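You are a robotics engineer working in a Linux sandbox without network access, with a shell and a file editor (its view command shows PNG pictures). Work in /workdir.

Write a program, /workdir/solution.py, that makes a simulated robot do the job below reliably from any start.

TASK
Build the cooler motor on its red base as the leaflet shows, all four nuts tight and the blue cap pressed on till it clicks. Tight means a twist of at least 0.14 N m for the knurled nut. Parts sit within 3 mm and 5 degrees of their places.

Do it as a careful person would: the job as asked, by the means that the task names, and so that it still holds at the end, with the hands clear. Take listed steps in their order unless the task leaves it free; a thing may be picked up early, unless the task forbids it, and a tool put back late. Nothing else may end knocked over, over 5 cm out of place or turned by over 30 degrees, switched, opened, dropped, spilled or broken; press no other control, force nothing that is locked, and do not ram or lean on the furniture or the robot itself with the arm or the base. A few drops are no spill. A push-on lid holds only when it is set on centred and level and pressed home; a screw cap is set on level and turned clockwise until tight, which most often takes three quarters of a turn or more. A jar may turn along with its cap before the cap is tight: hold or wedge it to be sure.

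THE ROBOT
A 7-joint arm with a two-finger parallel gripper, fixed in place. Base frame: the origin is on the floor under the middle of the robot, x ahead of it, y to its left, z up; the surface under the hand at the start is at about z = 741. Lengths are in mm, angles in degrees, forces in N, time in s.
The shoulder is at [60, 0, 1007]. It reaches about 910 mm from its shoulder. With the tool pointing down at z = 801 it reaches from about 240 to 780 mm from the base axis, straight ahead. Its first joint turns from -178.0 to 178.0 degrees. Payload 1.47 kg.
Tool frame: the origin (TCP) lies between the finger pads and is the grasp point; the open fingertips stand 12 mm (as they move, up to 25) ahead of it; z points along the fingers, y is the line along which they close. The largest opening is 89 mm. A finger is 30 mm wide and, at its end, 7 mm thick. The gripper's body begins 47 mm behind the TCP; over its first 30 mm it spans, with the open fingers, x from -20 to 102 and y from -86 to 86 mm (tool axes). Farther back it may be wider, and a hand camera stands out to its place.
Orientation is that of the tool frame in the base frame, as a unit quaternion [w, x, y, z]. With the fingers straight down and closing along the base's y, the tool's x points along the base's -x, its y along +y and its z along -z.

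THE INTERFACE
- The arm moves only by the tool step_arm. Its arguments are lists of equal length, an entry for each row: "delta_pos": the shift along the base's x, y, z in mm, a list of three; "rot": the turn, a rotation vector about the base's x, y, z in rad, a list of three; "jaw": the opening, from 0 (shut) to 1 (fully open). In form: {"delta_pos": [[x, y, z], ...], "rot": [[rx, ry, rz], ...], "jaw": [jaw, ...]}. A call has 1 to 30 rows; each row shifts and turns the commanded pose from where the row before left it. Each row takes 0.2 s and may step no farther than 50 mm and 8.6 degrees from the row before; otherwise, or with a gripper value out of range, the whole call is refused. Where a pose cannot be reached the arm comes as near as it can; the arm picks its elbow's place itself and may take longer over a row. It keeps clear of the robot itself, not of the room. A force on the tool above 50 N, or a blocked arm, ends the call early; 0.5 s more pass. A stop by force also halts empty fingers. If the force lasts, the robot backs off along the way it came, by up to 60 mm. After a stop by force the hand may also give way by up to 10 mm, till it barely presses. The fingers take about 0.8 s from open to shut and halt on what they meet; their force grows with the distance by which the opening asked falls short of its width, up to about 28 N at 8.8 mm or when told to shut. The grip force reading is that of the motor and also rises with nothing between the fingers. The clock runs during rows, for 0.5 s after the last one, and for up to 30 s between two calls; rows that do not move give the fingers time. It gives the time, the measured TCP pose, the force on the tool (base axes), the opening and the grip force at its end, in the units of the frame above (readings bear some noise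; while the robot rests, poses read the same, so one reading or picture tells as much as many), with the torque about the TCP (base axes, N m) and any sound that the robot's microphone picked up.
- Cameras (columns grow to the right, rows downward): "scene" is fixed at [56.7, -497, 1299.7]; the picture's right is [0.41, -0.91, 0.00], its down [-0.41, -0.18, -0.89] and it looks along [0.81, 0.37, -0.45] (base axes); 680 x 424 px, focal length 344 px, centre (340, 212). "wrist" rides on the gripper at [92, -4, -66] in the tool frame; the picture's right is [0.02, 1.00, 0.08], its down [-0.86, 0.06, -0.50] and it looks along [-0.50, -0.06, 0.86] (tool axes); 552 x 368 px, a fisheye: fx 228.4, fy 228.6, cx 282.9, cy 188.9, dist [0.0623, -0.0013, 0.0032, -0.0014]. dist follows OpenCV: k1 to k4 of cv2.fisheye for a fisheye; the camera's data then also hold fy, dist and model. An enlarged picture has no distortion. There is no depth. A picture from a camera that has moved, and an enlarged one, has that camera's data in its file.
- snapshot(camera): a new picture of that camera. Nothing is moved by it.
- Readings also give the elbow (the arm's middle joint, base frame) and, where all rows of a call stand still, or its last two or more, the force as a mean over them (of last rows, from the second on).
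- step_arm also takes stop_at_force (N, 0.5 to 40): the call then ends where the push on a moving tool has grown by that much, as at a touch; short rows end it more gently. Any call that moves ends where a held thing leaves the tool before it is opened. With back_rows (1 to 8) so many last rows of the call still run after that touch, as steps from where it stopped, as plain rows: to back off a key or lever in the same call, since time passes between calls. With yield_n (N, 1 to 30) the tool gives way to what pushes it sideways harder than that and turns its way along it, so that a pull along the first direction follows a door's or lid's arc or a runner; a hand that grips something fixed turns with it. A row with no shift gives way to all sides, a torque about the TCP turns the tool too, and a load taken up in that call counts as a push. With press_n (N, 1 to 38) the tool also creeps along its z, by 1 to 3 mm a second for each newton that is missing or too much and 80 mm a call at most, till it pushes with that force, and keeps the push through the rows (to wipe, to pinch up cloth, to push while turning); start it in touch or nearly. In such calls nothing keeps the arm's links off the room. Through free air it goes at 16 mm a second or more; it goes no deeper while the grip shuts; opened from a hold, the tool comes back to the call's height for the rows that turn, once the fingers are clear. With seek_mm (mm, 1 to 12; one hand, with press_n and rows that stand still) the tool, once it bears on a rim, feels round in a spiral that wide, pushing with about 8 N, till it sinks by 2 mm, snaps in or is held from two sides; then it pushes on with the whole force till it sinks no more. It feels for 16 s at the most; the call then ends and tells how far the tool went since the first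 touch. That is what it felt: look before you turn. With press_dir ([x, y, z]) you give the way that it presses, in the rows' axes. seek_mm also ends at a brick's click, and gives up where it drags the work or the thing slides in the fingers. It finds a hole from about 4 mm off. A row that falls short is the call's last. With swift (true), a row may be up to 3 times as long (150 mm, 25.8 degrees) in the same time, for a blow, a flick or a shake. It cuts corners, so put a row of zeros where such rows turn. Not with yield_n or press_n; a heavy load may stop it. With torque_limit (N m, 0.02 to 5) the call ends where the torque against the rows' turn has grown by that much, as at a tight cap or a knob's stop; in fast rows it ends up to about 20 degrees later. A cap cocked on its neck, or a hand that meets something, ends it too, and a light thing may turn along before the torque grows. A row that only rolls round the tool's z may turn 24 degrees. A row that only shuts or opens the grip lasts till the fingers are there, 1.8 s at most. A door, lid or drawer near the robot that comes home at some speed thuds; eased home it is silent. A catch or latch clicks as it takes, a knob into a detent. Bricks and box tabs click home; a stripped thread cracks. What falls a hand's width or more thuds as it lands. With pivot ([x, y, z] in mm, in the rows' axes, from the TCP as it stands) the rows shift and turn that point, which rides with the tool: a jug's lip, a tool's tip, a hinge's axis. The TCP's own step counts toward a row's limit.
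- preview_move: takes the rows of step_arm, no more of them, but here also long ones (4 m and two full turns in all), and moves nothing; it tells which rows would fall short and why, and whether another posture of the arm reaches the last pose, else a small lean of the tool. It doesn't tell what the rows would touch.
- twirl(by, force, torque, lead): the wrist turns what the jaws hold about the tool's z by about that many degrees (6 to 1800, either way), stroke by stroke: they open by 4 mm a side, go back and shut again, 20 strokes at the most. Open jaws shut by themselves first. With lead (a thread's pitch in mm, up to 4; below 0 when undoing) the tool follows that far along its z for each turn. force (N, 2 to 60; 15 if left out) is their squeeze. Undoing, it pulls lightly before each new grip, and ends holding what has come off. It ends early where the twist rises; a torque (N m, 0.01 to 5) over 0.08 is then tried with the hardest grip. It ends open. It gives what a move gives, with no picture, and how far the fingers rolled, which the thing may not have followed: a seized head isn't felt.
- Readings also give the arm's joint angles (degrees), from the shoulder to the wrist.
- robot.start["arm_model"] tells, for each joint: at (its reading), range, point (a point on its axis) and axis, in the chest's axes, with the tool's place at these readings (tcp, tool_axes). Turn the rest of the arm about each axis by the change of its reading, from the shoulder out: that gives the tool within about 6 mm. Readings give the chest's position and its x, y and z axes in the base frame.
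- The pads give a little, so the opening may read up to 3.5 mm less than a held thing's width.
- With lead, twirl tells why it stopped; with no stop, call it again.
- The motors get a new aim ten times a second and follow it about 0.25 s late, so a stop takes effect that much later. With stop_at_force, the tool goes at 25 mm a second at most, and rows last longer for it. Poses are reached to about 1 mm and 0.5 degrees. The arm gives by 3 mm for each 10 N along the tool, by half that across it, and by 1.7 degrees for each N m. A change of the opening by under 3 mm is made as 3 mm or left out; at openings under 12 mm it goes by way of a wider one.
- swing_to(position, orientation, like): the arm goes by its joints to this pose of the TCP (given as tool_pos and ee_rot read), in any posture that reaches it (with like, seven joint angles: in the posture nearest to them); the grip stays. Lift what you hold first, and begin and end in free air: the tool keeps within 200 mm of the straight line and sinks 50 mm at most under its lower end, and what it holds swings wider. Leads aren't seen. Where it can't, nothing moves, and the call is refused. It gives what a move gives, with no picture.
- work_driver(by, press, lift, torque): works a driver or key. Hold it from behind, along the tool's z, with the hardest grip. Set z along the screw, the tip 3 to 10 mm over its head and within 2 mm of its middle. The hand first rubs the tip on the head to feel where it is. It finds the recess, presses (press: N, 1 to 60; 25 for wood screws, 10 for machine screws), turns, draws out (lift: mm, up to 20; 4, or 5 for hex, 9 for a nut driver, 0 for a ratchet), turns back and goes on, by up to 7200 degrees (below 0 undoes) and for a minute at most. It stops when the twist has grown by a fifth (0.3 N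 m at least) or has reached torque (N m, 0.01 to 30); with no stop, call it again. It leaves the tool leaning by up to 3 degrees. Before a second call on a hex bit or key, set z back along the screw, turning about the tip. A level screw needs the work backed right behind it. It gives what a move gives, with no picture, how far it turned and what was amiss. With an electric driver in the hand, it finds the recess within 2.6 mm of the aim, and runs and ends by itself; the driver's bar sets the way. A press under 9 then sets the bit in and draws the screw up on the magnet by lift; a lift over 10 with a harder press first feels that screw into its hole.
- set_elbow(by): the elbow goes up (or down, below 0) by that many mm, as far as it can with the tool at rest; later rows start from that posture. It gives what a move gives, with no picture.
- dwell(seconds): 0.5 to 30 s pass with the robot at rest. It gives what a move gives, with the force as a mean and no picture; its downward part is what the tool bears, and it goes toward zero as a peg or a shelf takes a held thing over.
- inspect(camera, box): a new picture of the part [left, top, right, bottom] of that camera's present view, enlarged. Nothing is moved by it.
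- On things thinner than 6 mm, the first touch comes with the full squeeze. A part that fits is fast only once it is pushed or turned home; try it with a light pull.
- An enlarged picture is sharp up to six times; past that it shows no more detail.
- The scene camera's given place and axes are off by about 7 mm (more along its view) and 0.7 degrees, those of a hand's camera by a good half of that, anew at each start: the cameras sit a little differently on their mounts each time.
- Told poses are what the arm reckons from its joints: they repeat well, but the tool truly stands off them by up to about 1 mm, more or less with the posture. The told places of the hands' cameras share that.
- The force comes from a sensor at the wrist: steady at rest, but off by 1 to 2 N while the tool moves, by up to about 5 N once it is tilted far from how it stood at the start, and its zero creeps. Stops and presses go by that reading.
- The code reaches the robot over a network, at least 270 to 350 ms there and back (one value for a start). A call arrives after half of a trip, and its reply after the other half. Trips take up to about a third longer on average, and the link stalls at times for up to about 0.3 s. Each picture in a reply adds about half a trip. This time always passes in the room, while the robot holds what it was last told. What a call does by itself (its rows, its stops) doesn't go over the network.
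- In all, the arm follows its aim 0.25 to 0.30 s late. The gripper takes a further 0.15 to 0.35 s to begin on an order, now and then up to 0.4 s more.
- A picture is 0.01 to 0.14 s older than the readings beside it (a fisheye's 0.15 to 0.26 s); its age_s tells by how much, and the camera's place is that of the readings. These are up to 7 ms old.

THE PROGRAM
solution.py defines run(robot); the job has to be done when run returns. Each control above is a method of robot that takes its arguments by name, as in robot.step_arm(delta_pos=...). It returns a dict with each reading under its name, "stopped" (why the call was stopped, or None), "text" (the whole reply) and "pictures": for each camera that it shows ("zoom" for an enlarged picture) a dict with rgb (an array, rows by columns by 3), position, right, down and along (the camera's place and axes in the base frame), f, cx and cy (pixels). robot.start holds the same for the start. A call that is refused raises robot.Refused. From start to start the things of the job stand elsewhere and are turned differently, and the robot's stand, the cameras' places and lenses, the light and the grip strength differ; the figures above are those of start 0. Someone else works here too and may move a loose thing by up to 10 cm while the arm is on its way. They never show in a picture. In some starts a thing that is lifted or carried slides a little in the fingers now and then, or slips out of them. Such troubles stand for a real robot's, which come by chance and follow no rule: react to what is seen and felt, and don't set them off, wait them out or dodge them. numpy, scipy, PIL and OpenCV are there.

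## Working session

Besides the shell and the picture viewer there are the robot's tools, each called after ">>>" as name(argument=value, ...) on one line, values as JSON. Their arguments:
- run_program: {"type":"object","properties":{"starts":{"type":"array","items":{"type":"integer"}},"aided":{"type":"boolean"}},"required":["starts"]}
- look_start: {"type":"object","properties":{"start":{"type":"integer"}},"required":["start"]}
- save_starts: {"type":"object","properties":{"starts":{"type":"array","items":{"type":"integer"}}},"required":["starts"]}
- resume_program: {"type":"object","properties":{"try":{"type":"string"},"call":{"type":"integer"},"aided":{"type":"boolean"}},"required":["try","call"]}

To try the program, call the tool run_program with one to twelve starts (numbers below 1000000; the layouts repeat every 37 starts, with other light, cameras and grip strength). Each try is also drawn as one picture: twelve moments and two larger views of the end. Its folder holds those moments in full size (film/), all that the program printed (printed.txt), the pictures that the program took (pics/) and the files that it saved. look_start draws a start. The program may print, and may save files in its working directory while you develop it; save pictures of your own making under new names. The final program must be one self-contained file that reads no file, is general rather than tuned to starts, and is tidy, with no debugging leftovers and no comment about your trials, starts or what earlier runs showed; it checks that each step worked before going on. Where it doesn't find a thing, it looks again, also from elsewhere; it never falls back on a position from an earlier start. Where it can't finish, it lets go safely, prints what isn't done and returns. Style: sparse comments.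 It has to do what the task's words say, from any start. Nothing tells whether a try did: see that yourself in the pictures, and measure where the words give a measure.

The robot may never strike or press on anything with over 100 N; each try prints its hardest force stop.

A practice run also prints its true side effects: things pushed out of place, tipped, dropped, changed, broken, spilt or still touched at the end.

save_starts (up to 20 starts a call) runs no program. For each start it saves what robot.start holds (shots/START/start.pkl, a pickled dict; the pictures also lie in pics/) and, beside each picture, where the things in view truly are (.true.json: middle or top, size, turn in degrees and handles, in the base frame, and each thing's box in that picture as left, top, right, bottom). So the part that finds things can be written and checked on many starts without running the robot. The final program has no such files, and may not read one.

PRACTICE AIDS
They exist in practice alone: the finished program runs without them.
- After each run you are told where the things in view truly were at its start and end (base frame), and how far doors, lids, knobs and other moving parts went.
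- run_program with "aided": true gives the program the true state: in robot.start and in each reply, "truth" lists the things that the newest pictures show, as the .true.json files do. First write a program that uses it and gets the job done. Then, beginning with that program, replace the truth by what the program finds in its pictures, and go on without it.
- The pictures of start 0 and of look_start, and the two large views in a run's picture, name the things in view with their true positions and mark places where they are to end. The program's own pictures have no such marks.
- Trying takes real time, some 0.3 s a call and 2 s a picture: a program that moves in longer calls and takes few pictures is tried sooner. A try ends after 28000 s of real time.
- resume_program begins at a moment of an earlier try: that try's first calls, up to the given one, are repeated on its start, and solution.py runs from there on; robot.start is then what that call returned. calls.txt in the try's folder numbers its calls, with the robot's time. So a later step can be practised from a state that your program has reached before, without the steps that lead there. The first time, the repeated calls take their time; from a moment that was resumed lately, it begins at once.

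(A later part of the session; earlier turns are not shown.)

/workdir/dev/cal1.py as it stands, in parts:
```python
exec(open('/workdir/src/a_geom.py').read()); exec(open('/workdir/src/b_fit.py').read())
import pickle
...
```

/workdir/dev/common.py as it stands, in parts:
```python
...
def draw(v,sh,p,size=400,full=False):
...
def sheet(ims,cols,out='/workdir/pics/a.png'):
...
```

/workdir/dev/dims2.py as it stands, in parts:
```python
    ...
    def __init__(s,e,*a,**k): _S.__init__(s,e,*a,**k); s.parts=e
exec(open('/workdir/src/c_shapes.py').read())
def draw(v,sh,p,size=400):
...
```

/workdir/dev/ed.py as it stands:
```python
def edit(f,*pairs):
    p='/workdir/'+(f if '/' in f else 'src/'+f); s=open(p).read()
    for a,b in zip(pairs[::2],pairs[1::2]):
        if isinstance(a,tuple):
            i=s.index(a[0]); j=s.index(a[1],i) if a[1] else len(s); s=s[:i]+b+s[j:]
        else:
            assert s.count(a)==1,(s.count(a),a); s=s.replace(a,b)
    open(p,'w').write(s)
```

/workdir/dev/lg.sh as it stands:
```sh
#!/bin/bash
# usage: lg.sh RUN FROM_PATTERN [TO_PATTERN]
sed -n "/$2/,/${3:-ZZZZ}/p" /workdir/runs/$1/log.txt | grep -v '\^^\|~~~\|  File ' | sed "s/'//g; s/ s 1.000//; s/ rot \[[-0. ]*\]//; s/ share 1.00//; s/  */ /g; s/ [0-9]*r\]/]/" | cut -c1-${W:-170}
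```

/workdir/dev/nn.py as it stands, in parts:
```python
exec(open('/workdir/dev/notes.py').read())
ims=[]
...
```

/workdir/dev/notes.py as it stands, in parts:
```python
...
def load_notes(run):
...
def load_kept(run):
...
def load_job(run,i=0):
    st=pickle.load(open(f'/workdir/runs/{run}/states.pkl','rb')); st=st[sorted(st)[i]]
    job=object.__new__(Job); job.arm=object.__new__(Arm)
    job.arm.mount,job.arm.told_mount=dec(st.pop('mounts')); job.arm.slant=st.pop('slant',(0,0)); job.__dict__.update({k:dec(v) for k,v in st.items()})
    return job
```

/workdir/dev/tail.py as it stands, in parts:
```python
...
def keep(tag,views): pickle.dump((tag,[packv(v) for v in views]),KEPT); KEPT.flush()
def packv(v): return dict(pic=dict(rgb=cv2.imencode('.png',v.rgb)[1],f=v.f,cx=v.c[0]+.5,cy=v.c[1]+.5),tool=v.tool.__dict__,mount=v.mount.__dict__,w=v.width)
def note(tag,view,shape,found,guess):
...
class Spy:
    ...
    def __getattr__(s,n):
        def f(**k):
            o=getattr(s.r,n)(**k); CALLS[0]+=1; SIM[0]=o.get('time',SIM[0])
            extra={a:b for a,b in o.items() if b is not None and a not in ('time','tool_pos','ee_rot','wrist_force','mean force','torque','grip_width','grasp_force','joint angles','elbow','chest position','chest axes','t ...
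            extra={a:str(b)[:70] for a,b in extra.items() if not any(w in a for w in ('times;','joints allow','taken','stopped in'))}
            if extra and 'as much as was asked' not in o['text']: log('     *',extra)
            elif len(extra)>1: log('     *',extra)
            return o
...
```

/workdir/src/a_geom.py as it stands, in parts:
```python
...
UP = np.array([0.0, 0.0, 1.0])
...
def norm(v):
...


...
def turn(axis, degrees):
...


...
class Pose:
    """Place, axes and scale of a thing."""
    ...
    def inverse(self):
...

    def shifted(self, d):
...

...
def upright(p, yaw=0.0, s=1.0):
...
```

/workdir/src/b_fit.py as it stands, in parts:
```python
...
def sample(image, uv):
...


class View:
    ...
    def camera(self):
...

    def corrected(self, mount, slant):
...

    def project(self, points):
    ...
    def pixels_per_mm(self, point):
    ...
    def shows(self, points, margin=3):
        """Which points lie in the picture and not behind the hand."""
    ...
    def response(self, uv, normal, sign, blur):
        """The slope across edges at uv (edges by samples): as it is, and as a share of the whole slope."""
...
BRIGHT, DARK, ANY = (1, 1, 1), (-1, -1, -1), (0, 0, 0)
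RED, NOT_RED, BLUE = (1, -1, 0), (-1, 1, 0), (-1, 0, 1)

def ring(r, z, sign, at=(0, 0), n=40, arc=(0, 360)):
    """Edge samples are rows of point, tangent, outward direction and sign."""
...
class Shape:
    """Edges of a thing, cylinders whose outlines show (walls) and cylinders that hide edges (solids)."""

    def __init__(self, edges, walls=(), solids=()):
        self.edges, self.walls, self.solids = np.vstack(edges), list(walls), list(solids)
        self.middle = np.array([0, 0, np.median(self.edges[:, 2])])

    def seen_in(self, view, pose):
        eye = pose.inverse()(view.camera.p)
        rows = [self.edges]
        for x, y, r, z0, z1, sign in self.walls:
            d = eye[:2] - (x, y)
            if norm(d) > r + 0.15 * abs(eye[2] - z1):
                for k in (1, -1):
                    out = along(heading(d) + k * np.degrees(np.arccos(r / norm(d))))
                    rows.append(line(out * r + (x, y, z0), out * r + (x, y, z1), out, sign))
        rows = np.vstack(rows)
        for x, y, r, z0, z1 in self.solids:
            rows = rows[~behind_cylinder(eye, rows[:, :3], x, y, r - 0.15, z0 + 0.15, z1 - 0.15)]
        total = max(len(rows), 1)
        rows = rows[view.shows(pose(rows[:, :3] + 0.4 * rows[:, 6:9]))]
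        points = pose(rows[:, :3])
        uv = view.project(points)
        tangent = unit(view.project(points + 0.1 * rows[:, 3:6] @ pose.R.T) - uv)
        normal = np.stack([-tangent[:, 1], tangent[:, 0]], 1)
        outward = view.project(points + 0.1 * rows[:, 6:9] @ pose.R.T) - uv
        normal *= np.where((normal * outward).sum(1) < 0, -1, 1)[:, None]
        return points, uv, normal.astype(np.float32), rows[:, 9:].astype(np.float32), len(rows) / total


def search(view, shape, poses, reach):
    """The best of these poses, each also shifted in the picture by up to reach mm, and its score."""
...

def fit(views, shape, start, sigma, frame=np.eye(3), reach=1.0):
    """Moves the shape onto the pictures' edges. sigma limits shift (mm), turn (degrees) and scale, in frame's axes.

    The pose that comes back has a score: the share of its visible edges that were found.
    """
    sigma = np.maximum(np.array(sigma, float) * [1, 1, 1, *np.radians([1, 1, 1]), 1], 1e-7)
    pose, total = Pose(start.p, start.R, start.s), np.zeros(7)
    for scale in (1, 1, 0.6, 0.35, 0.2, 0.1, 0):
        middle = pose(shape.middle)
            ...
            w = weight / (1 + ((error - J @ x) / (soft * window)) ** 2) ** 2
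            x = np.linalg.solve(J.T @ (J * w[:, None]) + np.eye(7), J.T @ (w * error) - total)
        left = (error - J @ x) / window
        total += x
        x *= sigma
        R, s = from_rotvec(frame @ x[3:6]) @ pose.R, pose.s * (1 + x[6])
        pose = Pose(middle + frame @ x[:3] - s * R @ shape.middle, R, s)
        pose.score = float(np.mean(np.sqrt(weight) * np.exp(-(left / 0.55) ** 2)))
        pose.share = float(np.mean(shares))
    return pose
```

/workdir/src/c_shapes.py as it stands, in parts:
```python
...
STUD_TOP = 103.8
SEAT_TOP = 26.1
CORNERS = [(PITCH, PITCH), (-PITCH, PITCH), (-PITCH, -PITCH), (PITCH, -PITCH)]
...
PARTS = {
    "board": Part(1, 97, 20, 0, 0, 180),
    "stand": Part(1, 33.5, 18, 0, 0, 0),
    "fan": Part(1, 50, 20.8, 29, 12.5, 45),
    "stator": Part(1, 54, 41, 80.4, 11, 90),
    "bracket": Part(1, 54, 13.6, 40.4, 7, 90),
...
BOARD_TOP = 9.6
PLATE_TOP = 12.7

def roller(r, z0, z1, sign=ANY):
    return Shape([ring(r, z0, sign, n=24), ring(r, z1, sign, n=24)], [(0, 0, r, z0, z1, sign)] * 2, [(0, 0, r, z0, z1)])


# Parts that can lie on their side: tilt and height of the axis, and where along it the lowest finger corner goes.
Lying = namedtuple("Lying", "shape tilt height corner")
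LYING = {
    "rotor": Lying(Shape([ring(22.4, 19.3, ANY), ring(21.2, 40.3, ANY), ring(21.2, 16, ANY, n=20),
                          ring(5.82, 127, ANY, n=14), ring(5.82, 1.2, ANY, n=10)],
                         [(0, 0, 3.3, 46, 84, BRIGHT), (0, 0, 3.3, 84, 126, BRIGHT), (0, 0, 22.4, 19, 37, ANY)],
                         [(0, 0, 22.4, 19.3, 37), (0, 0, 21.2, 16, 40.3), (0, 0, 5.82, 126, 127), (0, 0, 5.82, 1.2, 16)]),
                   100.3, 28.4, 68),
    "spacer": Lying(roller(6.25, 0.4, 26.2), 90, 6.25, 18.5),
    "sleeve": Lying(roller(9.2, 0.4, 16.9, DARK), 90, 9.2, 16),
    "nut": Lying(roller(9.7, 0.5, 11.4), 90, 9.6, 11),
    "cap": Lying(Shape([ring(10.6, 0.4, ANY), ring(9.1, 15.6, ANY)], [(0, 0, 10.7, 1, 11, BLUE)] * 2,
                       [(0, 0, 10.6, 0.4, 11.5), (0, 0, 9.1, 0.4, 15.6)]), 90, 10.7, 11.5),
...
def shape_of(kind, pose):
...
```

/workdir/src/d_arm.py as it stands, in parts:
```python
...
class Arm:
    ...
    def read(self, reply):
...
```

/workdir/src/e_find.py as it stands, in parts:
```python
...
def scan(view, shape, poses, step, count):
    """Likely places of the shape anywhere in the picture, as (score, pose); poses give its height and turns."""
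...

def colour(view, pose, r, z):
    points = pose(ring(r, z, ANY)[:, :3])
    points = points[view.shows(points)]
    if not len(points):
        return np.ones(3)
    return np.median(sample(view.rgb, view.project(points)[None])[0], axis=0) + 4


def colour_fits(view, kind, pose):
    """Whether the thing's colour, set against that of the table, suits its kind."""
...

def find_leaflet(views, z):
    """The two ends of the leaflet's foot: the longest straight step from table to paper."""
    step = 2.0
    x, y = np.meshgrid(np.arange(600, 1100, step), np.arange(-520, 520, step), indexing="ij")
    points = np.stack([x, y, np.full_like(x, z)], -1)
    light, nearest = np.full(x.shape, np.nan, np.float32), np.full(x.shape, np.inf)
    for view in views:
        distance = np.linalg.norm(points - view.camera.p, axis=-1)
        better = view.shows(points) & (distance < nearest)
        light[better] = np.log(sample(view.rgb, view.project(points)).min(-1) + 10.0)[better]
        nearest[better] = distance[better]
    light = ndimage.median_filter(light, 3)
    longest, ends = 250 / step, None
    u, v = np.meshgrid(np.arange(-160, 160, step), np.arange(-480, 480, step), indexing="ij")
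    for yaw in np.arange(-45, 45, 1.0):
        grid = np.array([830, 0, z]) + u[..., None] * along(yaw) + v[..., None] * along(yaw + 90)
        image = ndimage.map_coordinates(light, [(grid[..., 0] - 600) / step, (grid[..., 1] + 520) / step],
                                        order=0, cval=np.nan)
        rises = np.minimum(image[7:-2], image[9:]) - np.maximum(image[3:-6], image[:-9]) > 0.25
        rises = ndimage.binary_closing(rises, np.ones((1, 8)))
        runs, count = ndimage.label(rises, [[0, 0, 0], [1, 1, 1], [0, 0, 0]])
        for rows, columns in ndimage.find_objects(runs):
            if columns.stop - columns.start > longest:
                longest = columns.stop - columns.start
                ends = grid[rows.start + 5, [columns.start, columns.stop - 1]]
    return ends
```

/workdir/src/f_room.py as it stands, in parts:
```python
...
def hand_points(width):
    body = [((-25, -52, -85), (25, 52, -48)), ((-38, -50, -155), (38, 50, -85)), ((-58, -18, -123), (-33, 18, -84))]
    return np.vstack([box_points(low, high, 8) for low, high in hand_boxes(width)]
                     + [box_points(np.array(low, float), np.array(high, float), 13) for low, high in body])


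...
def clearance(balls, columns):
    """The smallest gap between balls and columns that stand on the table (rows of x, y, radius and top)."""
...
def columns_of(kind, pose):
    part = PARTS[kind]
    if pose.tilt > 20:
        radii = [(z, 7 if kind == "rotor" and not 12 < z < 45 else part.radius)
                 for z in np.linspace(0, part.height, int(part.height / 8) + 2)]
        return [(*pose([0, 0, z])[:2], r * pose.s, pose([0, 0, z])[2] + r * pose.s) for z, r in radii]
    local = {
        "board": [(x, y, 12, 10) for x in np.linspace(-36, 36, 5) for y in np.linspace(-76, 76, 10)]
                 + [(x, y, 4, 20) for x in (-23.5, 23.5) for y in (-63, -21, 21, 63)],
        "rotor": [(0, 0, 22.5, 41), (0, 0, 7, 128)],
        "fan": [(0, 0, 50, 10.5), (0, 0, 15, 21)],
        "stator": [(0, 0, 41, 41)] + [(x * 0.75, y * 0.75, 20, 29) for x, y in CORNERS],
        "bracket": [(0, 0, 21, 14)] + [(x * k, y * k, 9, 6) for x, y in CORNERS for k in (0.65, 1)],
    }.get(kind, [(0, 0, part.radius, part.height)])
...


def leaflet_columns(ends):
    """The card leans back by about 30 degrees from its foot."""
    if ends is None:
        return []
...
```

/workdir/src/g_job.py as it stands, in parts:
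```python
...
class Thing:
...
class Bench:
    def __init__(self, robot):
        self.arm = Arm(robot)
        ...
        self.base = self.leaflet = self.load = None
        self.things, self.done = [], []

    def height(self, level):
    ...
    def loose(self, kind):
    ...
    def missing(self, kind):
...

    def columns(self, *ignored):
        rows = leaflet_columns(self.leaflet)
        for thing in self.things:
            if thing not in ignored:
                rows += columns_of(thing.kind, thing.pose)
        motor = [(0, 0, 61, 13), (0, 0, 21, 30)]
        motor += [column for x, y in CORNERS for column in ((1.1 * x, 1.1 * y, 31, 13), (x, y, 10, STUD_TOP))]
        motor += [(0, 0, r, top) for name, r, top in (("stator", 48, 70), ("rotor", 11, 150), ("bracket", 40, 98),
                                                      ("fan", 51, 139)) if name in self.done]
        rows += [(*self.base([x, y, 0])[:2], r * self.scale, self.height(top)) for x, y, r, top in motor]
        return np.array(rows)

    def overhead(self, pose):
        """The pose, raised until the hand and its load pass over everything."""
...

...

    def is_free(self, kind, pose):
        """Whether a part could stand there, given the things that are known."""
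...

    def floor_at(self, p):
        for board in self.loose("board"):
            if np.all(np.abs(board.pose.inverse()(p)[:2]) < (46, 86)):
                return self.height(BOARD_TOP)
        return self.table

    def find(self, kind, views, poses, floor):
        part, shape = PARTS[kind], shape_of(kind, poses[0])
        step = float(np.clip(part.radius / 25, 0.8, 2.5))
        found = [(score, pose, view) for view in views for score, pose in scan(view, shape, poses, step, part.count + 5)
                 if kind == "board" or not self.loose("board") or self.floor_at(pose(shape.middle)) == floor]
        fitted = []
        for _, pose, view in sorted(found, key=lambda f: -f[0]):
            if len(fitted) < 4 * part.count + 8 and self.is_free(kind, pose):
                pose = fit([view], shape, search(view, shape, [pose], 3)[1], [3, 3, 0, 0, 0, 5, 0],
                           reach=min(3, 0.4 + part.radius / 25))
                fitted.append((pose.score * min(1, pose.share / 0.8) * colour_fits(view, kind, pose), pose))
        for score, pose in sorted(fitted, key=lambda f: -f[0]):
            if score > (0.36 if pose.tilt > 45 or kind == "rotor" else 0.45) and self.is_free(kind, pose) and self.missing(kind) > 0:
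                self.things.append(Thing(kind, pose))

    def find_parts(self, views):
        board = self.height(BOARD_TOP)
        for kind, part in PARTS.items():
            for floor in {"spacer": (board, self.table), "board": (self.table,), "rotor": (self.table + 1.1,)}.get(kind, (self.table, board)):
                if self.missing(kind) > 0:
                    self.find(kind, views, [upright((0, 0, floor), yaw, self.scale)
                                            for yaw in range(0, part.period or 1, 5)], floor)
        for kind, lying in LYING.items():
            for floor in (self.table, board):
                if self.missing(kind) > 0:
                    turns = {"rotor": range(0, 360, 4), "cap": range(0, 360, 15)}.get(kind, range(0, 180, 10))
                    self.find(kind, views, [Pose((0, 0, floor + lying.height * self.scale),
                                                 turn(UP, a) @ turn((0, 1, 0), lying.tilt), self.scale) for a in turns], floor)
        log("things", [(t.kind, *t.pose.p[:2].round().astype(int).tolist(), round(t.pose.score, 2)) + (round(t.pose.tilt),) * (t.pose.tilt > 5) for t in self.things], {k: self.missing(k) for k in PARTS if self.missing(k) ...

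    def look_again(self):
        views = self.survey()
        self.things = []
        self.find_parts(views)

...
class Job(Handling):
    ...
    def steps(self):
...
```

View /workdir/pics/a.png

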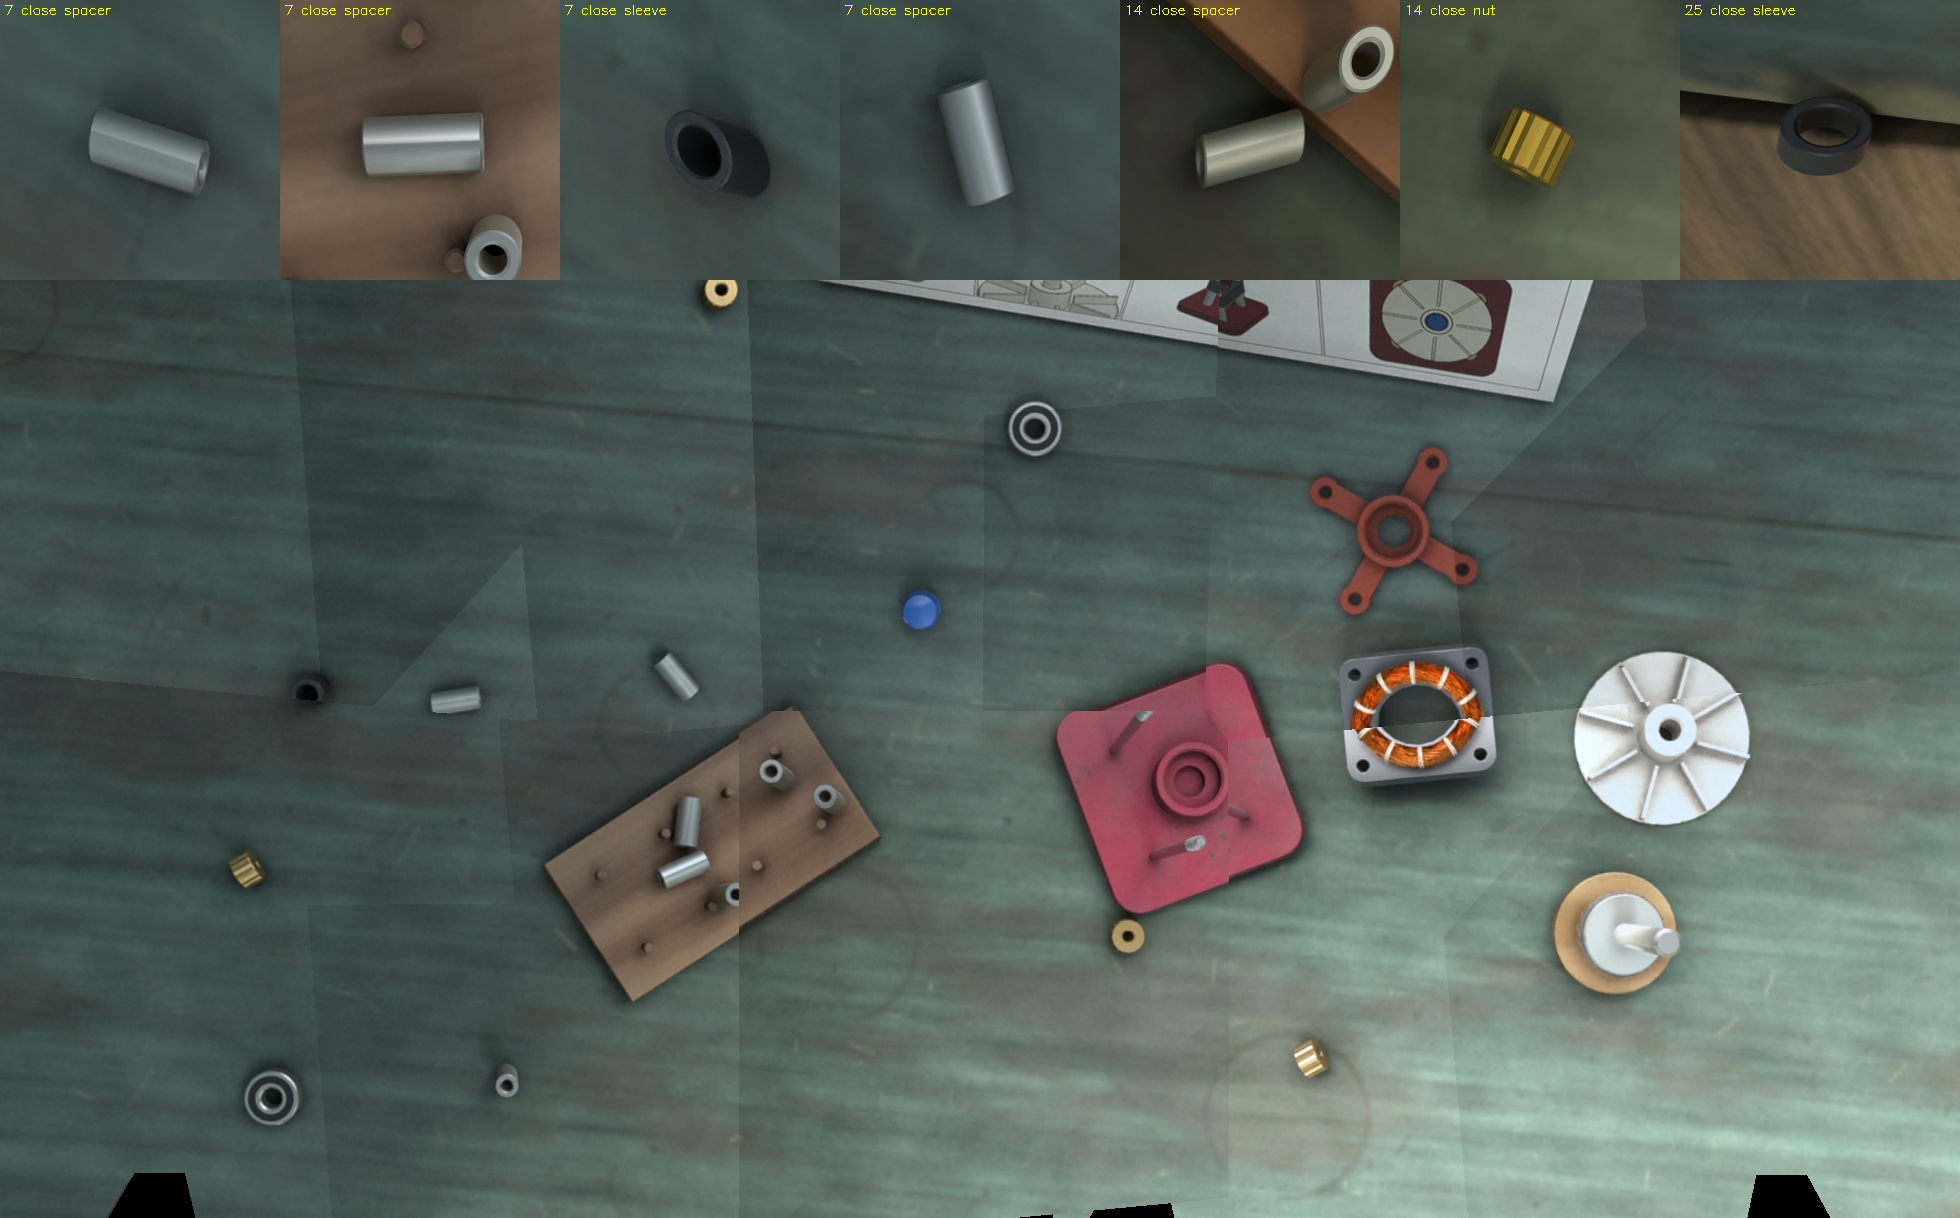

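```bash
cd /workdir && dev/lg.sh 022_start25 '^.119 ' 'DROP sleeve' | grep -v 'so far\|#' | cut -c1-170 | head -24; dev/lg.sh 022_start14 '^.22[89] ' | cut -c1-200 | grep -v '#' | head -20; sed -i "s/('times;',/('times;','so far',/" dev/tail.py
```

```text
[119 245s] DROP nut 0 [ 646.89 -124.75 737.83] None
[119 245s] pick nut [685.52 360.44 737.83] 0 1.0 29.951 12 False
[127 261s] grip 19.6 28.0 [-0.2 -0.6 -0.3] [-12.46 0.03 28.08]
[133 276s] set down [657.49 229.36 737.83] [-0.58 0.23 0.11] [31.2, 41.7, -11.6, 96.2, 13.8, 31.2, -8.8] [-0.2 -0.4 0.6]
[135 279s] pick nut [657.49 229.36 737.83] 0 13.0 21.0 0 False
[142 292s] grip 19.6 28.4 [ 0. -0.5 -0.3] [-0.37 -0.01 30.52]
[146 300s] * {heard: thud}
[150 307s] DROP nut 0 [657.49 229.36 737.83] None
[150 307s] pick nut [758.3 230.07 737.83] 0 -4.873 68.236 12 False
[157 322s] grip 18.8 28.1 [-0.1 -0.7 -0.3] [-12.77 -0.01 27.86]
[165 343s] set down [ 571.59 -227.77 737.83] [0.22 0.02 0.18] [-35.1, 29.8, 10.8, 117.2, -13.2, 22.0, 9.5] [-0.4 -0.2 1.7]
[167 346s] pick nut [ 571.59 -227.77 737.83] 0 13.0 -24.0 0 False
[175 360s] grip 18.8 27.6 [-0.1 -0.5 -0.3] [-0.02 -0.03 30.15]
[179 371s] Traceback (most recent call last):
 R=tool_axes(azimuth(p)+rng.uniform(-30,30),66); job.travel(Pose(p+36*UP-at_height(R@job.load.pose.p,0),R))
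 arm.follow(*([goal.shifted(50 * UP)] if aside else []), goal)
 raise Trouble(f"the arm stopped on its way: {stopped or out of reach}")
<run_path>.Trouble: the arm stopped on its way: stopped in row 8: the force on the tool passed its limit at 65 N (the readings are from after the stop); the commanded pos

[186 388s] set down [ 571.59 -227.77 737.83] [-0.21 -0.17 0.23] [-23.8, 32.7, -0.1, 106.8, -0.6, 40.4, 0.6] [ 0. -0.5 0. ]
[188 392s] pick sleeve [682.84 309.03 737.83] 0 12.75 36.389 0 False
[196 409s] grip 19.2 28.2 [ 0. -0.5 -0.4] [-0.53 0.06 31.62]
[204 426s] DROP sleeve 0 [504.33 119.06 737.83] {centre: [254.0, 408.0, 748.0], yaw: 59.0, tilt: 75}
[230 488s] grip 12.0 27.7 [ 0.1 -0.2 0.3] [-0.69 -0.01 40.18]
[234 500s] * {out of reach, approached as far as the arm can: row 6 (row 6: joint 5 at its end (1 is at the shoulder); short by 5.0 }
[234 500s] Traceback (most recent call last):
 R=tool_axes(azimuth(p)+rng.uniform(-30,30),66); job.travel(Pose(p+36*UP-at_height(R@job.load.pose.p,0),R))
 arm.follow(*([goal.shifted(50 * UP)] if aside else []), goal)
 raise Trouble(f"the arm stopped on its way: {stopped or out of reach}")
<run_path>.Trouble: the arm stopped on its way: out of reach

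[236 506s] * {out of reach, approached as far as the arm can: "row 6 (row 6: the arm cant take that pose from this posture; short by"}
```

```bash
cd /workdir && cat > /tmp/e.py <<'E'
exec(open('/workdir/dev/ed.py').read())
edit('b_fit.py','RED, NOT_RED, BLUE = (1, -1, 0), (-1, 1, 0), (-1, 0, 1)','RED, NOT_RED, BLUE, YELLOW = (1, -1, 0), (-1, 1, 0), (-1, 0, 1), (1, 1, -2)')
edit('c_shapes.py',
('def roller','# Parts that can lie'),'''def roller(r, z0, z1, sign):
    """The outline of a cylinder that is seen from the side."""
    ends = [ring(r, z, sign, n=20) for z in (z0, z1)]
    ends[0][:, 6:9], ends[1][:, 6:9] = -UP, UP
    middle = (z0 + z1) / 2
    return Shape(ends, [(0, 0, r, z0, middle, sign), (0, 0, r, middle, z1, sign)], [(0, 0, r, z0, z1)])


''',
'roller(6.25, 0.4, 26.2)','roller(6.1, 0.3, 26.3, BRIGHT)',
'roller(9.7, 0.5, 11.4)','roller(9.4, 0.3, 11.6, YELLOW)')
edit('f_room.py','((-25, -52, -85), (25, 52, -48))','((-21, -52, -85), (28, 52, -47))',
'''def leaflet_columns''','''def motor_columns(base, done):
    """What stands on the base's plate after these steps."""
    local = [(0, 0, 20, SEAT_TOP)] + [(x, y, 3.5, STUD_TOP) for x, y in CORNERS]
    local += [(x, y, r, top) for x, y in CORNERS for name, r, top in
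              (("lower spacer", 7, 40), ("stator", 12, 57), ("upper spacer", 7, 84), ("bracket", 10, 101)) if name in done]
    local += [(0, 0, r, top) for name, r, top in
              (("stator", 44, 69), ("rotor", 10, 149), ("bracket", 36, 99), ("fan", 51, 137)) if name in done]
    return [(*base([x, y, z])[:2], r * base.s, base([x, y, z])[2]) for x, y, r, z in local]


def leaflet_columns''',
'''    part = PARTS[kind]
    if pose.tilt > 20:''','''    part = PARTS[kind]
    if 20 < pose.tilt < 160:''')
edit('g_job.py',
('    def columns(self','    def overhead'),'''    def columns(self, *ignored):
        plate = [(0, 0, 60)] + [(x, y, 28) for x, y in CORNERS] + [(1.4 * x, 1.4 * y, 15) for x, y in CORNERS]
        rows = [(*self.base([x, y, 0])[:2], r * self.scale, self.height(PLATE_TOP)) for x, y, r in plate]
        rows += leaflet_columns(self.leaflet) + motor_columns(self.base, self.done)
        for thing in self.things:
            if thing not in ignored:
                rows += columns_of(thing.kind, thing.pose)
        return np.array(rows)

''',
('    def is_free','    def look_again'),'''    def floor_at(self, p):
        """The height at which a loose part would rest there."""
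        local = self.base.inverse()(p)[:2]
        if np.abs(local).max() < 60:
            return self.height(SEAT_TOP if norm(local) < 20 else PLATE_TOP)
        for board in self.loose("board"):
            if np.all(np.abs(board.pose.inverse()(p)[:2]) < (46, 86)):
                return self.height(BOARD_TOP)
        return self.table

    def credit(self, kind, pose, view):
        """How likely it is that a match in this view is a loose part, given the things that are known."""
        middle = pose(shape_of(kind, pose).middle)
        others = [other for other in self.things if other.kind != "board" and {kind, other.kind} != {"rotor", "stand"}]
        core = {"board": 0, "bracket": 21, "stator": 41}
        for other in others:
            gap = norm((middle - other.pose([0, 0, min(30, PARTS[other.kind].height / 2)]))[:2])
            if gap < 0.8 * sum(core.get(k, PARTS[k].radius) for k in (kind, other.kind)):
                return 0.0
        rise = (view.camera.p - middle) / (view.camera.p - middle)[2]
        sight = np.array([(*(middle + z * rise), 0) for z in np.arange(self.table - middle[2], 150, 5)])
        fixed = np.array(leaflet_columns(self.leaflet) + motor_columns(self.base, self.done))
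        if clearance(sight[sight[:, 2] > middle[2]], fixed) < 0:
            return 0.0
        known = np.array([*fixed] + [column for other in others for column in columns_of(other.kind, other.pose)])
        doubts = sum(k == kind and norm(p - pose.p) < 6 for k, p in self.refuted) + (clearance(sight, known) < 0)
        return 0.75 ** doubts

    def find(self, kind, views, poses, floor):
        part, shape = PARTS[kind], shape_of(kind, poses[0])
        step = float(np.clip(part.radius / 25, 0.8 if poses[0].tilt < 45 else 1.1, 2.5))
        found = [(score, pose, view) for view in views for score, pose in scan(view, shape, poses, step, part.count + 8)
                 if kind == "board" or abs(self.floor_at(pose(shape.middle)) - floor) < 2]
        fitted = []
        for _, pose, view in sorted(found, key=lambda f: -f[0]):
            if len(fitted) < 4 * part.count + 8 and self.credit(kind, pose, view):
                pose = fit([view], shape, search(view, shape, [pose], 3)[1], [3, 3, 0, 0, 0, 5, 0],
                           reach=min(3, 0.4 + part.radius / 25))
                fitted.append((pose.score * min(1, pose.share / 0.8) * colour_fits(view, kind, pose), pose, view))
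        fitted = [(score * self.credit(kind, pose, view), pose, view) for score, pose, view in fitted]
        debug(kind, floor, fitted)
        for score, pose, view in sorted(fitted, key=lambda f: -f[0]):
            if score > (0.36 if kind == "rotor" else 0.45) and self.missing(kind) > 0 and self.credit(kind, pose, view):
                self.things.append(Thing(kind, pose))

    def find_parts(self, views):
        """Adds the parts that are not accounted for: standing ones first, then lying ones."""
        floors = [self.height(level) for level in (0, BOARD_TOP, PLATE_TOP)]
        special = {"board": floors[:1], "stand": floors[:1], "rotor": [self.table + 1.1],
                   "spacer": [floors[1], floors[0], floors[2]], "bearing": floors + [self.height(SEAT_TOP)] * (not self.done)}
        for kind, part in PARTS.items():
            for floor in special.get(kind, floors):
                if self.missing(kind) > 0:
                    self.find(kind, views, [upright((0, 0, floor), yaw, self.scale)
                                            for yaw in range(0, part.period or 1, 5)], floor)
        for kind, lying in LYING.items():
            for floor in floors:
                if self.missing(kind) > 0:
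                    turns = {"rotor": range(0, 360, 4), "cap": range(0, 360, 15)}.get(kind, range(0, 180, 10))
                    self.find(kind, views, [Pose((0, 0, floor + lying.height * self.scale),
                                                 turn(UP, a) @ turn((0, 1, 0), lying.tilt), self.scale) for a in turns], floor)
        log("things", [(t.kind, *t.pose.p[:2].round().astype(int).tolist(), round(t.pose.score, 2)) + (round(t.pose.tilt),) * (t.pose.tilt > 5) for t in self.things], {k: self.missing(k) for k in PARTS if self.missing(k)})

''',
'self.things, self.done = [], []','self.things, self.done, self.refuted = [], [], []')
edit('dev/tail.py','def packv','def debug(*a): pass\ndef packv')
edit('dev/notes.py',"    job=object.__new__(Job);","    job=object.__new__(Job); job.refuted=[];")
E
python3 /tmp/e.py; cat > dev/t1.py <<'E'
exec(open('/workdir/dev/notes.py').read())
def debug(kind,floor,F):
    F=sorted(F,key=lambda f:-f[0])
    if F and (kind in('spacer','nut','sleeve','cap','rotor','bearing')): print(kind,round(floor-job.table),round(F[0][1].tilt),' '.join('%d,%d:%.2f'%(*p(shape_of(kind,p).middle)[:2],s) for s,p,v in F[:14] if s>0.25))
def log(*a): print(a[-1])
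for run in sys.argv[1:]:
    job=load_job(run); V=load_kept(run)[-1][1]; job.things=[]; t=time.time(); job.find_parts(V); print(time.time()-t)
E
python3 dev/t1.py 022_start7 022_start25
```

```text
rotor 1 0 513,-358:0.47
bearing 0 0 420,402:0.92 800,-30:0.90 800,-30:0.89 650,382:0.39 876,150:0.38 653,381:0.35 512,-82:0.32 548,416:0.32 877,150:0.30 511,-82:0.29 441,-191:0.29 512,-82:0.27
nut 0 0 511,-82:0.89 511,-82:0.88 876,151:0.87 876,150:0.79 511,-82:0.69 763,-199:0.49 721,-274:0.48 704,-215:0.47 780,-258:0.46 678,-279:0.43 677,-279:0.41 671,-214:0.40 549,414:0.39
cap 0 0 698,33:0.75 698,33:0.67 698,33:0.65
spacer 10 0 599,109:0.92 586,81:0.89 585,81:0.87 533,150:0.86 599,109:0.85 534,150:0.83 599,109:0.82 585,81:0.80 593,76:0.26
spacer 0 0 432,270:0.88 431,270:0.87 544,409:0.38 671,-279:0.36 609,-285:0.35 609,-285:0.35 779,-258:0.35 665,-216:0.34 603,-222:0.33 671,-279:0.33 705,-217:0.33 646,376:0.33 666,-216:0.31 866,-72:0.27
spacer 13 0 599,-89:0.30
sleeve 0 0 652,379:0.62 652,379:0.61 652,379:0.60
spacer 0 90 646,298:0.76 646,299:0.76 646,298:0.76 646,298:0.71 661,175:0.42 660,175:0.42 677,-234:0.35 663,-283:0.34 663,-283:0.33 727,-260:0.32 860,10:0.32 541,-53:0.32 653,-212:0.31 718,-221:0.30
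spacer 10 90 574,171:0.61 628,107:0.59 553,236:0.54 543,238:0.54 548,174:0.53 488,193:0.51 565,69:0.51 515,211:0.43 567,71:0.42 626,100:0.41 579,196:0.40 527,133:0.37 514,147:0.37 527,128:0.34
{}
22.504714965820312
rotor 1 0 515,-106:0.62 515,-105:0.59 515,-105:0.58 519,-104:0.33
bearing 0 0 486,-229:0.89 752,190:0.89 571,-227:0.35 771,268:0.34 648,-102:0.34 649,-101:0.33 650,-103:0.31 649,-102:0.31
nut 0 0 571,-227:0.94 649,-101:0.94 649,-101:0.93 650,-101:0.90 650,-102:0.89 770,268:0.88 650,-101:0.82 734,-130:0.53 732,-66:0.51 796,-64:0.51 798,-128:0.50 732,-63:0.47 796,-61:0.46 797,-124:0.45
cap 0 0 504,120:0.82 503,119:0.79 504,119:0.68
spacer 10 0 550,279:0.95 550,279:0.93 575,201:0.87 532,199:0.86 575,241:0.83 592,339:0.82 592,339:0.82
spacer 0 0 497,438:0.90 431,269:0.86 431,269:0.72 530,20:0.40 513,-42:0.38 466,37:0.37 464,35:0.35 527,21:0.34 732,-60:0.33 732,-73:0.32 796,-133:0.32 794,-72:0.31 732,-60:0.31 796,-120:0.30
spacer 13 0 
sleeve 0 0 628,137:0.26 625,121:0.25 648,137:0.25
sleeve 10 0 
spacer 0 90 636,-223:0.48 360,-603:0.43 687,-578:0.38 767,294:0.37 641,123:0.36 809,-37:0.36 403,-599:0.35 635,122:0.34 508,30:0.33 737,-69:0.32 785,-73:0.27 788,-116:0.27 793,-68:0.27 480,-156:0.27
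sleeve 0 90 677,-22:0.44 677,-22:0.41 673,-23:0.36 632,-101:0.30 485,117:0.29 468,44:0.25
sleeve 10 90 580,343:0.29
{'sleeve': 1}
29.266515254974365
```

```bash
cd /workdir && cat > dev/t2.py <<'E'
exec(open('/workdir/dev/notes.py').read())
C=[('022_start7','spacer',(661,175,0)),('022_start7','spacer',(646,298,0)),('022_start7','spacer',(548,174,9.6)),('022_start7','spacer',(574,171,9.6)),('022_start25','spacer',(636,-223,0)),('022_start7','nut',(548,416,0)),('022_start7','nut',(441,-190,0))]
ims=[];D=[]
for run,kind,(x,y,z) in C:
    job=load_job(run); V=load_kept(run)[-1][1]; L=LYING[kind]; p=np.array([x,y,job.height(z+L.height)])
    v=min([v for v in V if v.shows(p,40)],key=lambda v:norm(v.camera.p-p))
    poses=[Pose((0,0,0),turn(UP,a)@turn((0,1,0),90),job.scale) for a in range(0,180,5)]; poses=[q.shifted(p-q(L.shape.middle)) for q in poses]
    f=fit([v],L.shape,search(v,L.shape,poses,5)[1],[3,3,0,0,0,5,0],reach=.7); im=draw(v,L.shape,f,270); cv2.putText(im,'%.2f'%f.score,(4,14),0,0.5,(255,255,0),1); ims.append(im); D.append((kind,v,f))
for kind,v,f in D:
    c=v.project(f(LYING[kind].shape.middle)); h=int(36*v.pixels_per_mm(f.p)); ims.append(cv2.resize(cv2.getRectSubPix(v.rgb,(h,h),tuple(c)),(270,270),interpolation=cv2.INTER_CUBIC))
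sheet(ims,7)
for r,e in ((6.25,.1),(6.1,.3),(5.8,.3),(5.5,.3),(5.8,.6)):
    sh=roller(r,e,26.6-e,BRIGHT); print(r,e,np.array([fit([v],sh,f,[3,3,0,0,0,5,0],reach=.7).score for k,v,f in D if k=='spacer']))
for r,e,sg in ((9.4,.3,YELLOW),(9.8,.3,YELLOW),(9,.3,YELLOW),(9.4,0,YELLOW),(9.4,.3,BRIGHT),(9.4,.3,(2,1,-2))):
    sh=roller(r,e,11.85-e,sg); print(r,e,sg,np.array([fit([v],sh,f,[3,3,0,0,0,5,0],reach=.7).score for k,v,f in D if k=='nut']))
E
python3 dev/t2.py
```

```text
6.25 0.1 [0.43 0.74 0.38 0.54 0.47]
6.1 0.3 [0.42 0.76 0.43 0.61 0.48]
5.8 0.3 [0.47 0.71 0.45 0.67 0.5 ]
5.5 0.3 [0.62 0.56 0.41 0.62 0.49]
5.8 0.6 [0.42 0.67 0.45 0.65 0.44]
9.4 0.3 (1, 1, -2) [0.5  0.52]
9.8 0.3 (1, 1, -2) [0.55 0.47]
9 0.3 (1, 1, -2) [0.57 0.54]
9.4 0 (1, 1, -2) [0.49 0.52]
9.4 0.3 (1, 1, 1) [0.49 0.53]
9.4 0.3 (2, 1, -2) [0.55 0.55]
```

View /workdir/pics/a.png

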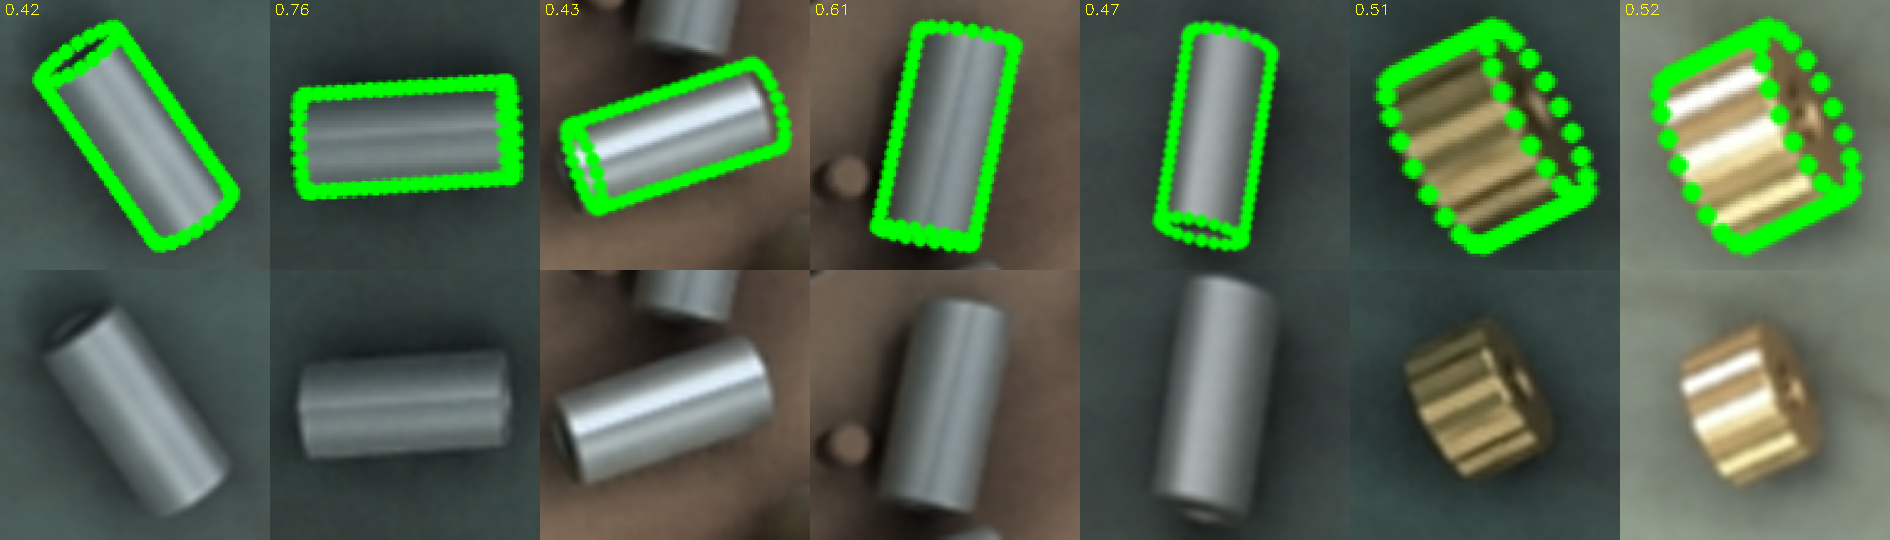

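```bash
cd /workdir && cat > /tmp/e.py <<'E'
exec(open('/workdir/dev/ed.py').read())
edit('b_fit.py',
'''    """Edges of a thing, cylinders whose outlines show (walls) and cylinders that hide edges (solids)."""

    def __init__(self, edges, walls=(), solids=()):
        self.edges, self.walls, self.solids = np.vstack(edges), list(walls), list(solids)
''','''    """Edges of a thing, cylinders whose outlines show (walls) and cylinders that hide edges (solids).

    A soft shape is shaded towards its outline instead of ending at a sharp edge.
    """

    def __init__(self, edges, walls=(), solids=(), soft=False):
        self.edges, self.walls, self.solids, self.soft = np.vstack(edges), list(walls), list(solids), soft
''',
'''def fit(views''','''def soft_score(view, shape, pose):
    """How well the picture's slopes agree with the outline on all of its sides."""
    _, uv, normal, sign, _ = shape.seen_in(view, pose)
    if len(uv) < 8:
        return 0.0
    blur = 0.4 * view.pixels_per_mm(pose(shape.middle))
    agree = np.clip(view.response(uv[:, None], normal, sign, blur)[1], 0, 1) ** 3
    return float(agree.mean() - norm(((agree - agree.mean()) * normal).mean(0)))


def fit(views''',
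'''        pose.share = float(np.mean(shares))
''','''        pose.share = float(np.mean(shares))
    if shape.soft:
        pose.score = soft_score(views[0], shape, pose)
''')
edit('c_shapes.py','[(0, 0, r, z0, z1)])','[(0, 0, r, z0, z1)], soft=True)','roller(6.1,','roller(5.6,','roller(9.4, 0.3, 11.6','roller(9.2, 0.3, 11.6',
'(0, 0, 5.82, 1.2, 16)]),','(0, 0, 5.82, 1.2, 16)], soft=True),',
('    "cap": Lying(','}\n'),'    "cap": Lying(roller(10.2, 0.3, 15.8, BLUE), 90, 10.7, 11.5),\n')
edit('e_find.py',
('def colour(view','def find_leaflet'),'''def colour(view, points):
    points = points[view.shows(points)]
    if not len(points):
        return np.ones(3)
    return np.median(sample(view.rgb, view.project(points)[None])[0], axis=0) + 4


def colour_fits(view, kind, pose):
    """Whether the thing's colour suits its kind."""
    probes = {"plate": (56, 12), "bracket": (18.5, 13.5), "nut": (6.5, 11.8), "cap": (6, 16), "sleeve": (6, 16)}
    if pose.tilt > 45:
        probes = {name: (3, PARTS[name].height / 2) for name in LYING}
    if kind not in probes:
        return True
    r, g, b = colour(view, pose(ring(*probes[kind], ANY)[:, :3]))
    if kind == "nut":
        return g > max(1.1 * b, 0.68 * r) and r > 0.95 * g or b > 215
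    if kind == "cap":
        return b > 1.35 * r and b > 1.15 * g
    if kind == "sleeve":
        return g < 0.9 * colour(view, pose.p + ring(24, 0, ANY)[:, :3])[1] and g < np.median(view.rgb[::8, ::8, 1]) + 4
    return (r > 1.3 * g) == (kind in ("plate", "bracket"))


''')
E
python3 /tmp/e.py; python3 dev/t1.py 022_start7 022_start25 | grep -v '^bear\|^cap\|^spacer 1. 0'; cat > dev/t2.py <<'E'
exec(open('/workdir/dev/notes.py').read())
def debug(kind,floor,F):
    F=sorted(F,key=lambda f:-f[0])
    if F and kind=='rotor': print(kind,round(floor-job.table),round(F[0][1].tilt),' '.join('%d,%d:%.2f'%(*p(shape_of(kind,p).middle)[:2],s) for s,p,v in F[:14] if s>0.2))
def log(*a): print(a[-1])
job=load_job('018_start1'); V=[v.corrected(job.arm.mount,job.arm.slant) for v in load_kept('018_start1')[0][1]]; job.things=[]; job.find_parts(V)
for run in ('018_start1','016_start6'):
  for i,(tag,v,sh,f,g) in enumerate(load_notes(run)):
    if 'rotor' in tag and len(sh.solids)==4: print(run,i,tag,'%.2f %.2f'%(f.score,soft_score(v,LYING['rotor'].shape,f)))
E
python3 dev/t2.py
```

```text
rotor 1 0 513,-358:0.47
nut 0 0 511,-82:0.89 511,-82:0.88 876,151:0.87 876,150:0.79 511,-82:0.69 678,-279:0.43 677,-279:0.41 671,-214:0.40 549,414:0.39
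nut 10 0 
nut 13 0 
spacer 0 0 432,270:0.88 431,270:0.87 721,-274:0.38 544,409:0.38 671,-279:0.36 721,-274:0.36 609,-285:0.35 609,-285:0.35 779,-258:0.35 665,-216:0.34 763,-201:0.34 603,-222:0.33 671,-279:0.33 705,-217:0.33
sleeve 0 0 652,379:0.62 652,379:0.61 652,379:0.60
spacer 0 90 646,298:0.78 646,298:0.77 646,298:0.76 646,299:0.75 660,175:0.71 660,175:0.66 397,-425:0.28 618,-286:0.26 502,-55:0.26
spacer 10 90 574,171:0.74 548,173:0.69 588,96:0.33 586,93:0.29 515,144:0.28 594,99:0.27 628,107:0.27 564,69:0.25 515,211:0.25 632,102:0.25
nut 0 90 548,415:0.75 444,-190:0.50
{}
27.03845500946045
rotor 1 0 515,-106:0.62 515,-105:0.59 515,-105:0.58 519,-104:0.33
nut 0 0 571,-227:0.94 649,-101:0.94 649,-101:0.93 650,-101:0.90 650,-102:0.89 770,268:0.88 650,-101:0.82
nut 10 0 595,342:0.35 577,198:0.32 577,240:0.32 586,357:0.28 587,357:0.26
spacer 0 0 497,438:0.90 431,269:0.86 431,269:0.72 530,20:0.40 513,-42:0.38 466,37:0.37 464,35:0.35 527,21:0.34 732,-60:0.33 732,-73:0.32 796,-133:0.32 734,-135:0.32 794,-72:0.31 734,-122:0.31
sleeve 0 0 628,137:0.26 625,121:0.25 648,137:0.25
sleeve 10 0 
spacer 0 90 636,-223:0.74 640,132:0.42 636,122:0.42 460,-210:0.27 526,14:0.25
sleeve 0 90 627,124:0.33 532,37:0.26
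sleeve 10 90 580,343:0.33
nut 0 90 636,128:0.82 635,129:0.78 636,129:0.73
{'sleeve': 1}
33.154502868652344
rotor 1 0 568,-341:0.24
rotor 0 100 564,-339:0.72 564,-337:0.71 584,-342:0.35 685,-401:0.25
{}
018_start1 41 spot rotor 0.53 0.68
018_start1 42 spot rotor 0.48 0.52
018_start1 43 hand rotor 0.23 0.41
018_start1 44 hand rotor 0.50 0.59
018_start1 45 spot rotor 0.68 0.78
018_start1 46 spot rotor 0.40 0.39
018_start1 47 hand rotor 0.47 0.51
018_start1 48 hand rotor 0.42 0.41
018_start1 49 hand rotor 0.33 0.39
```

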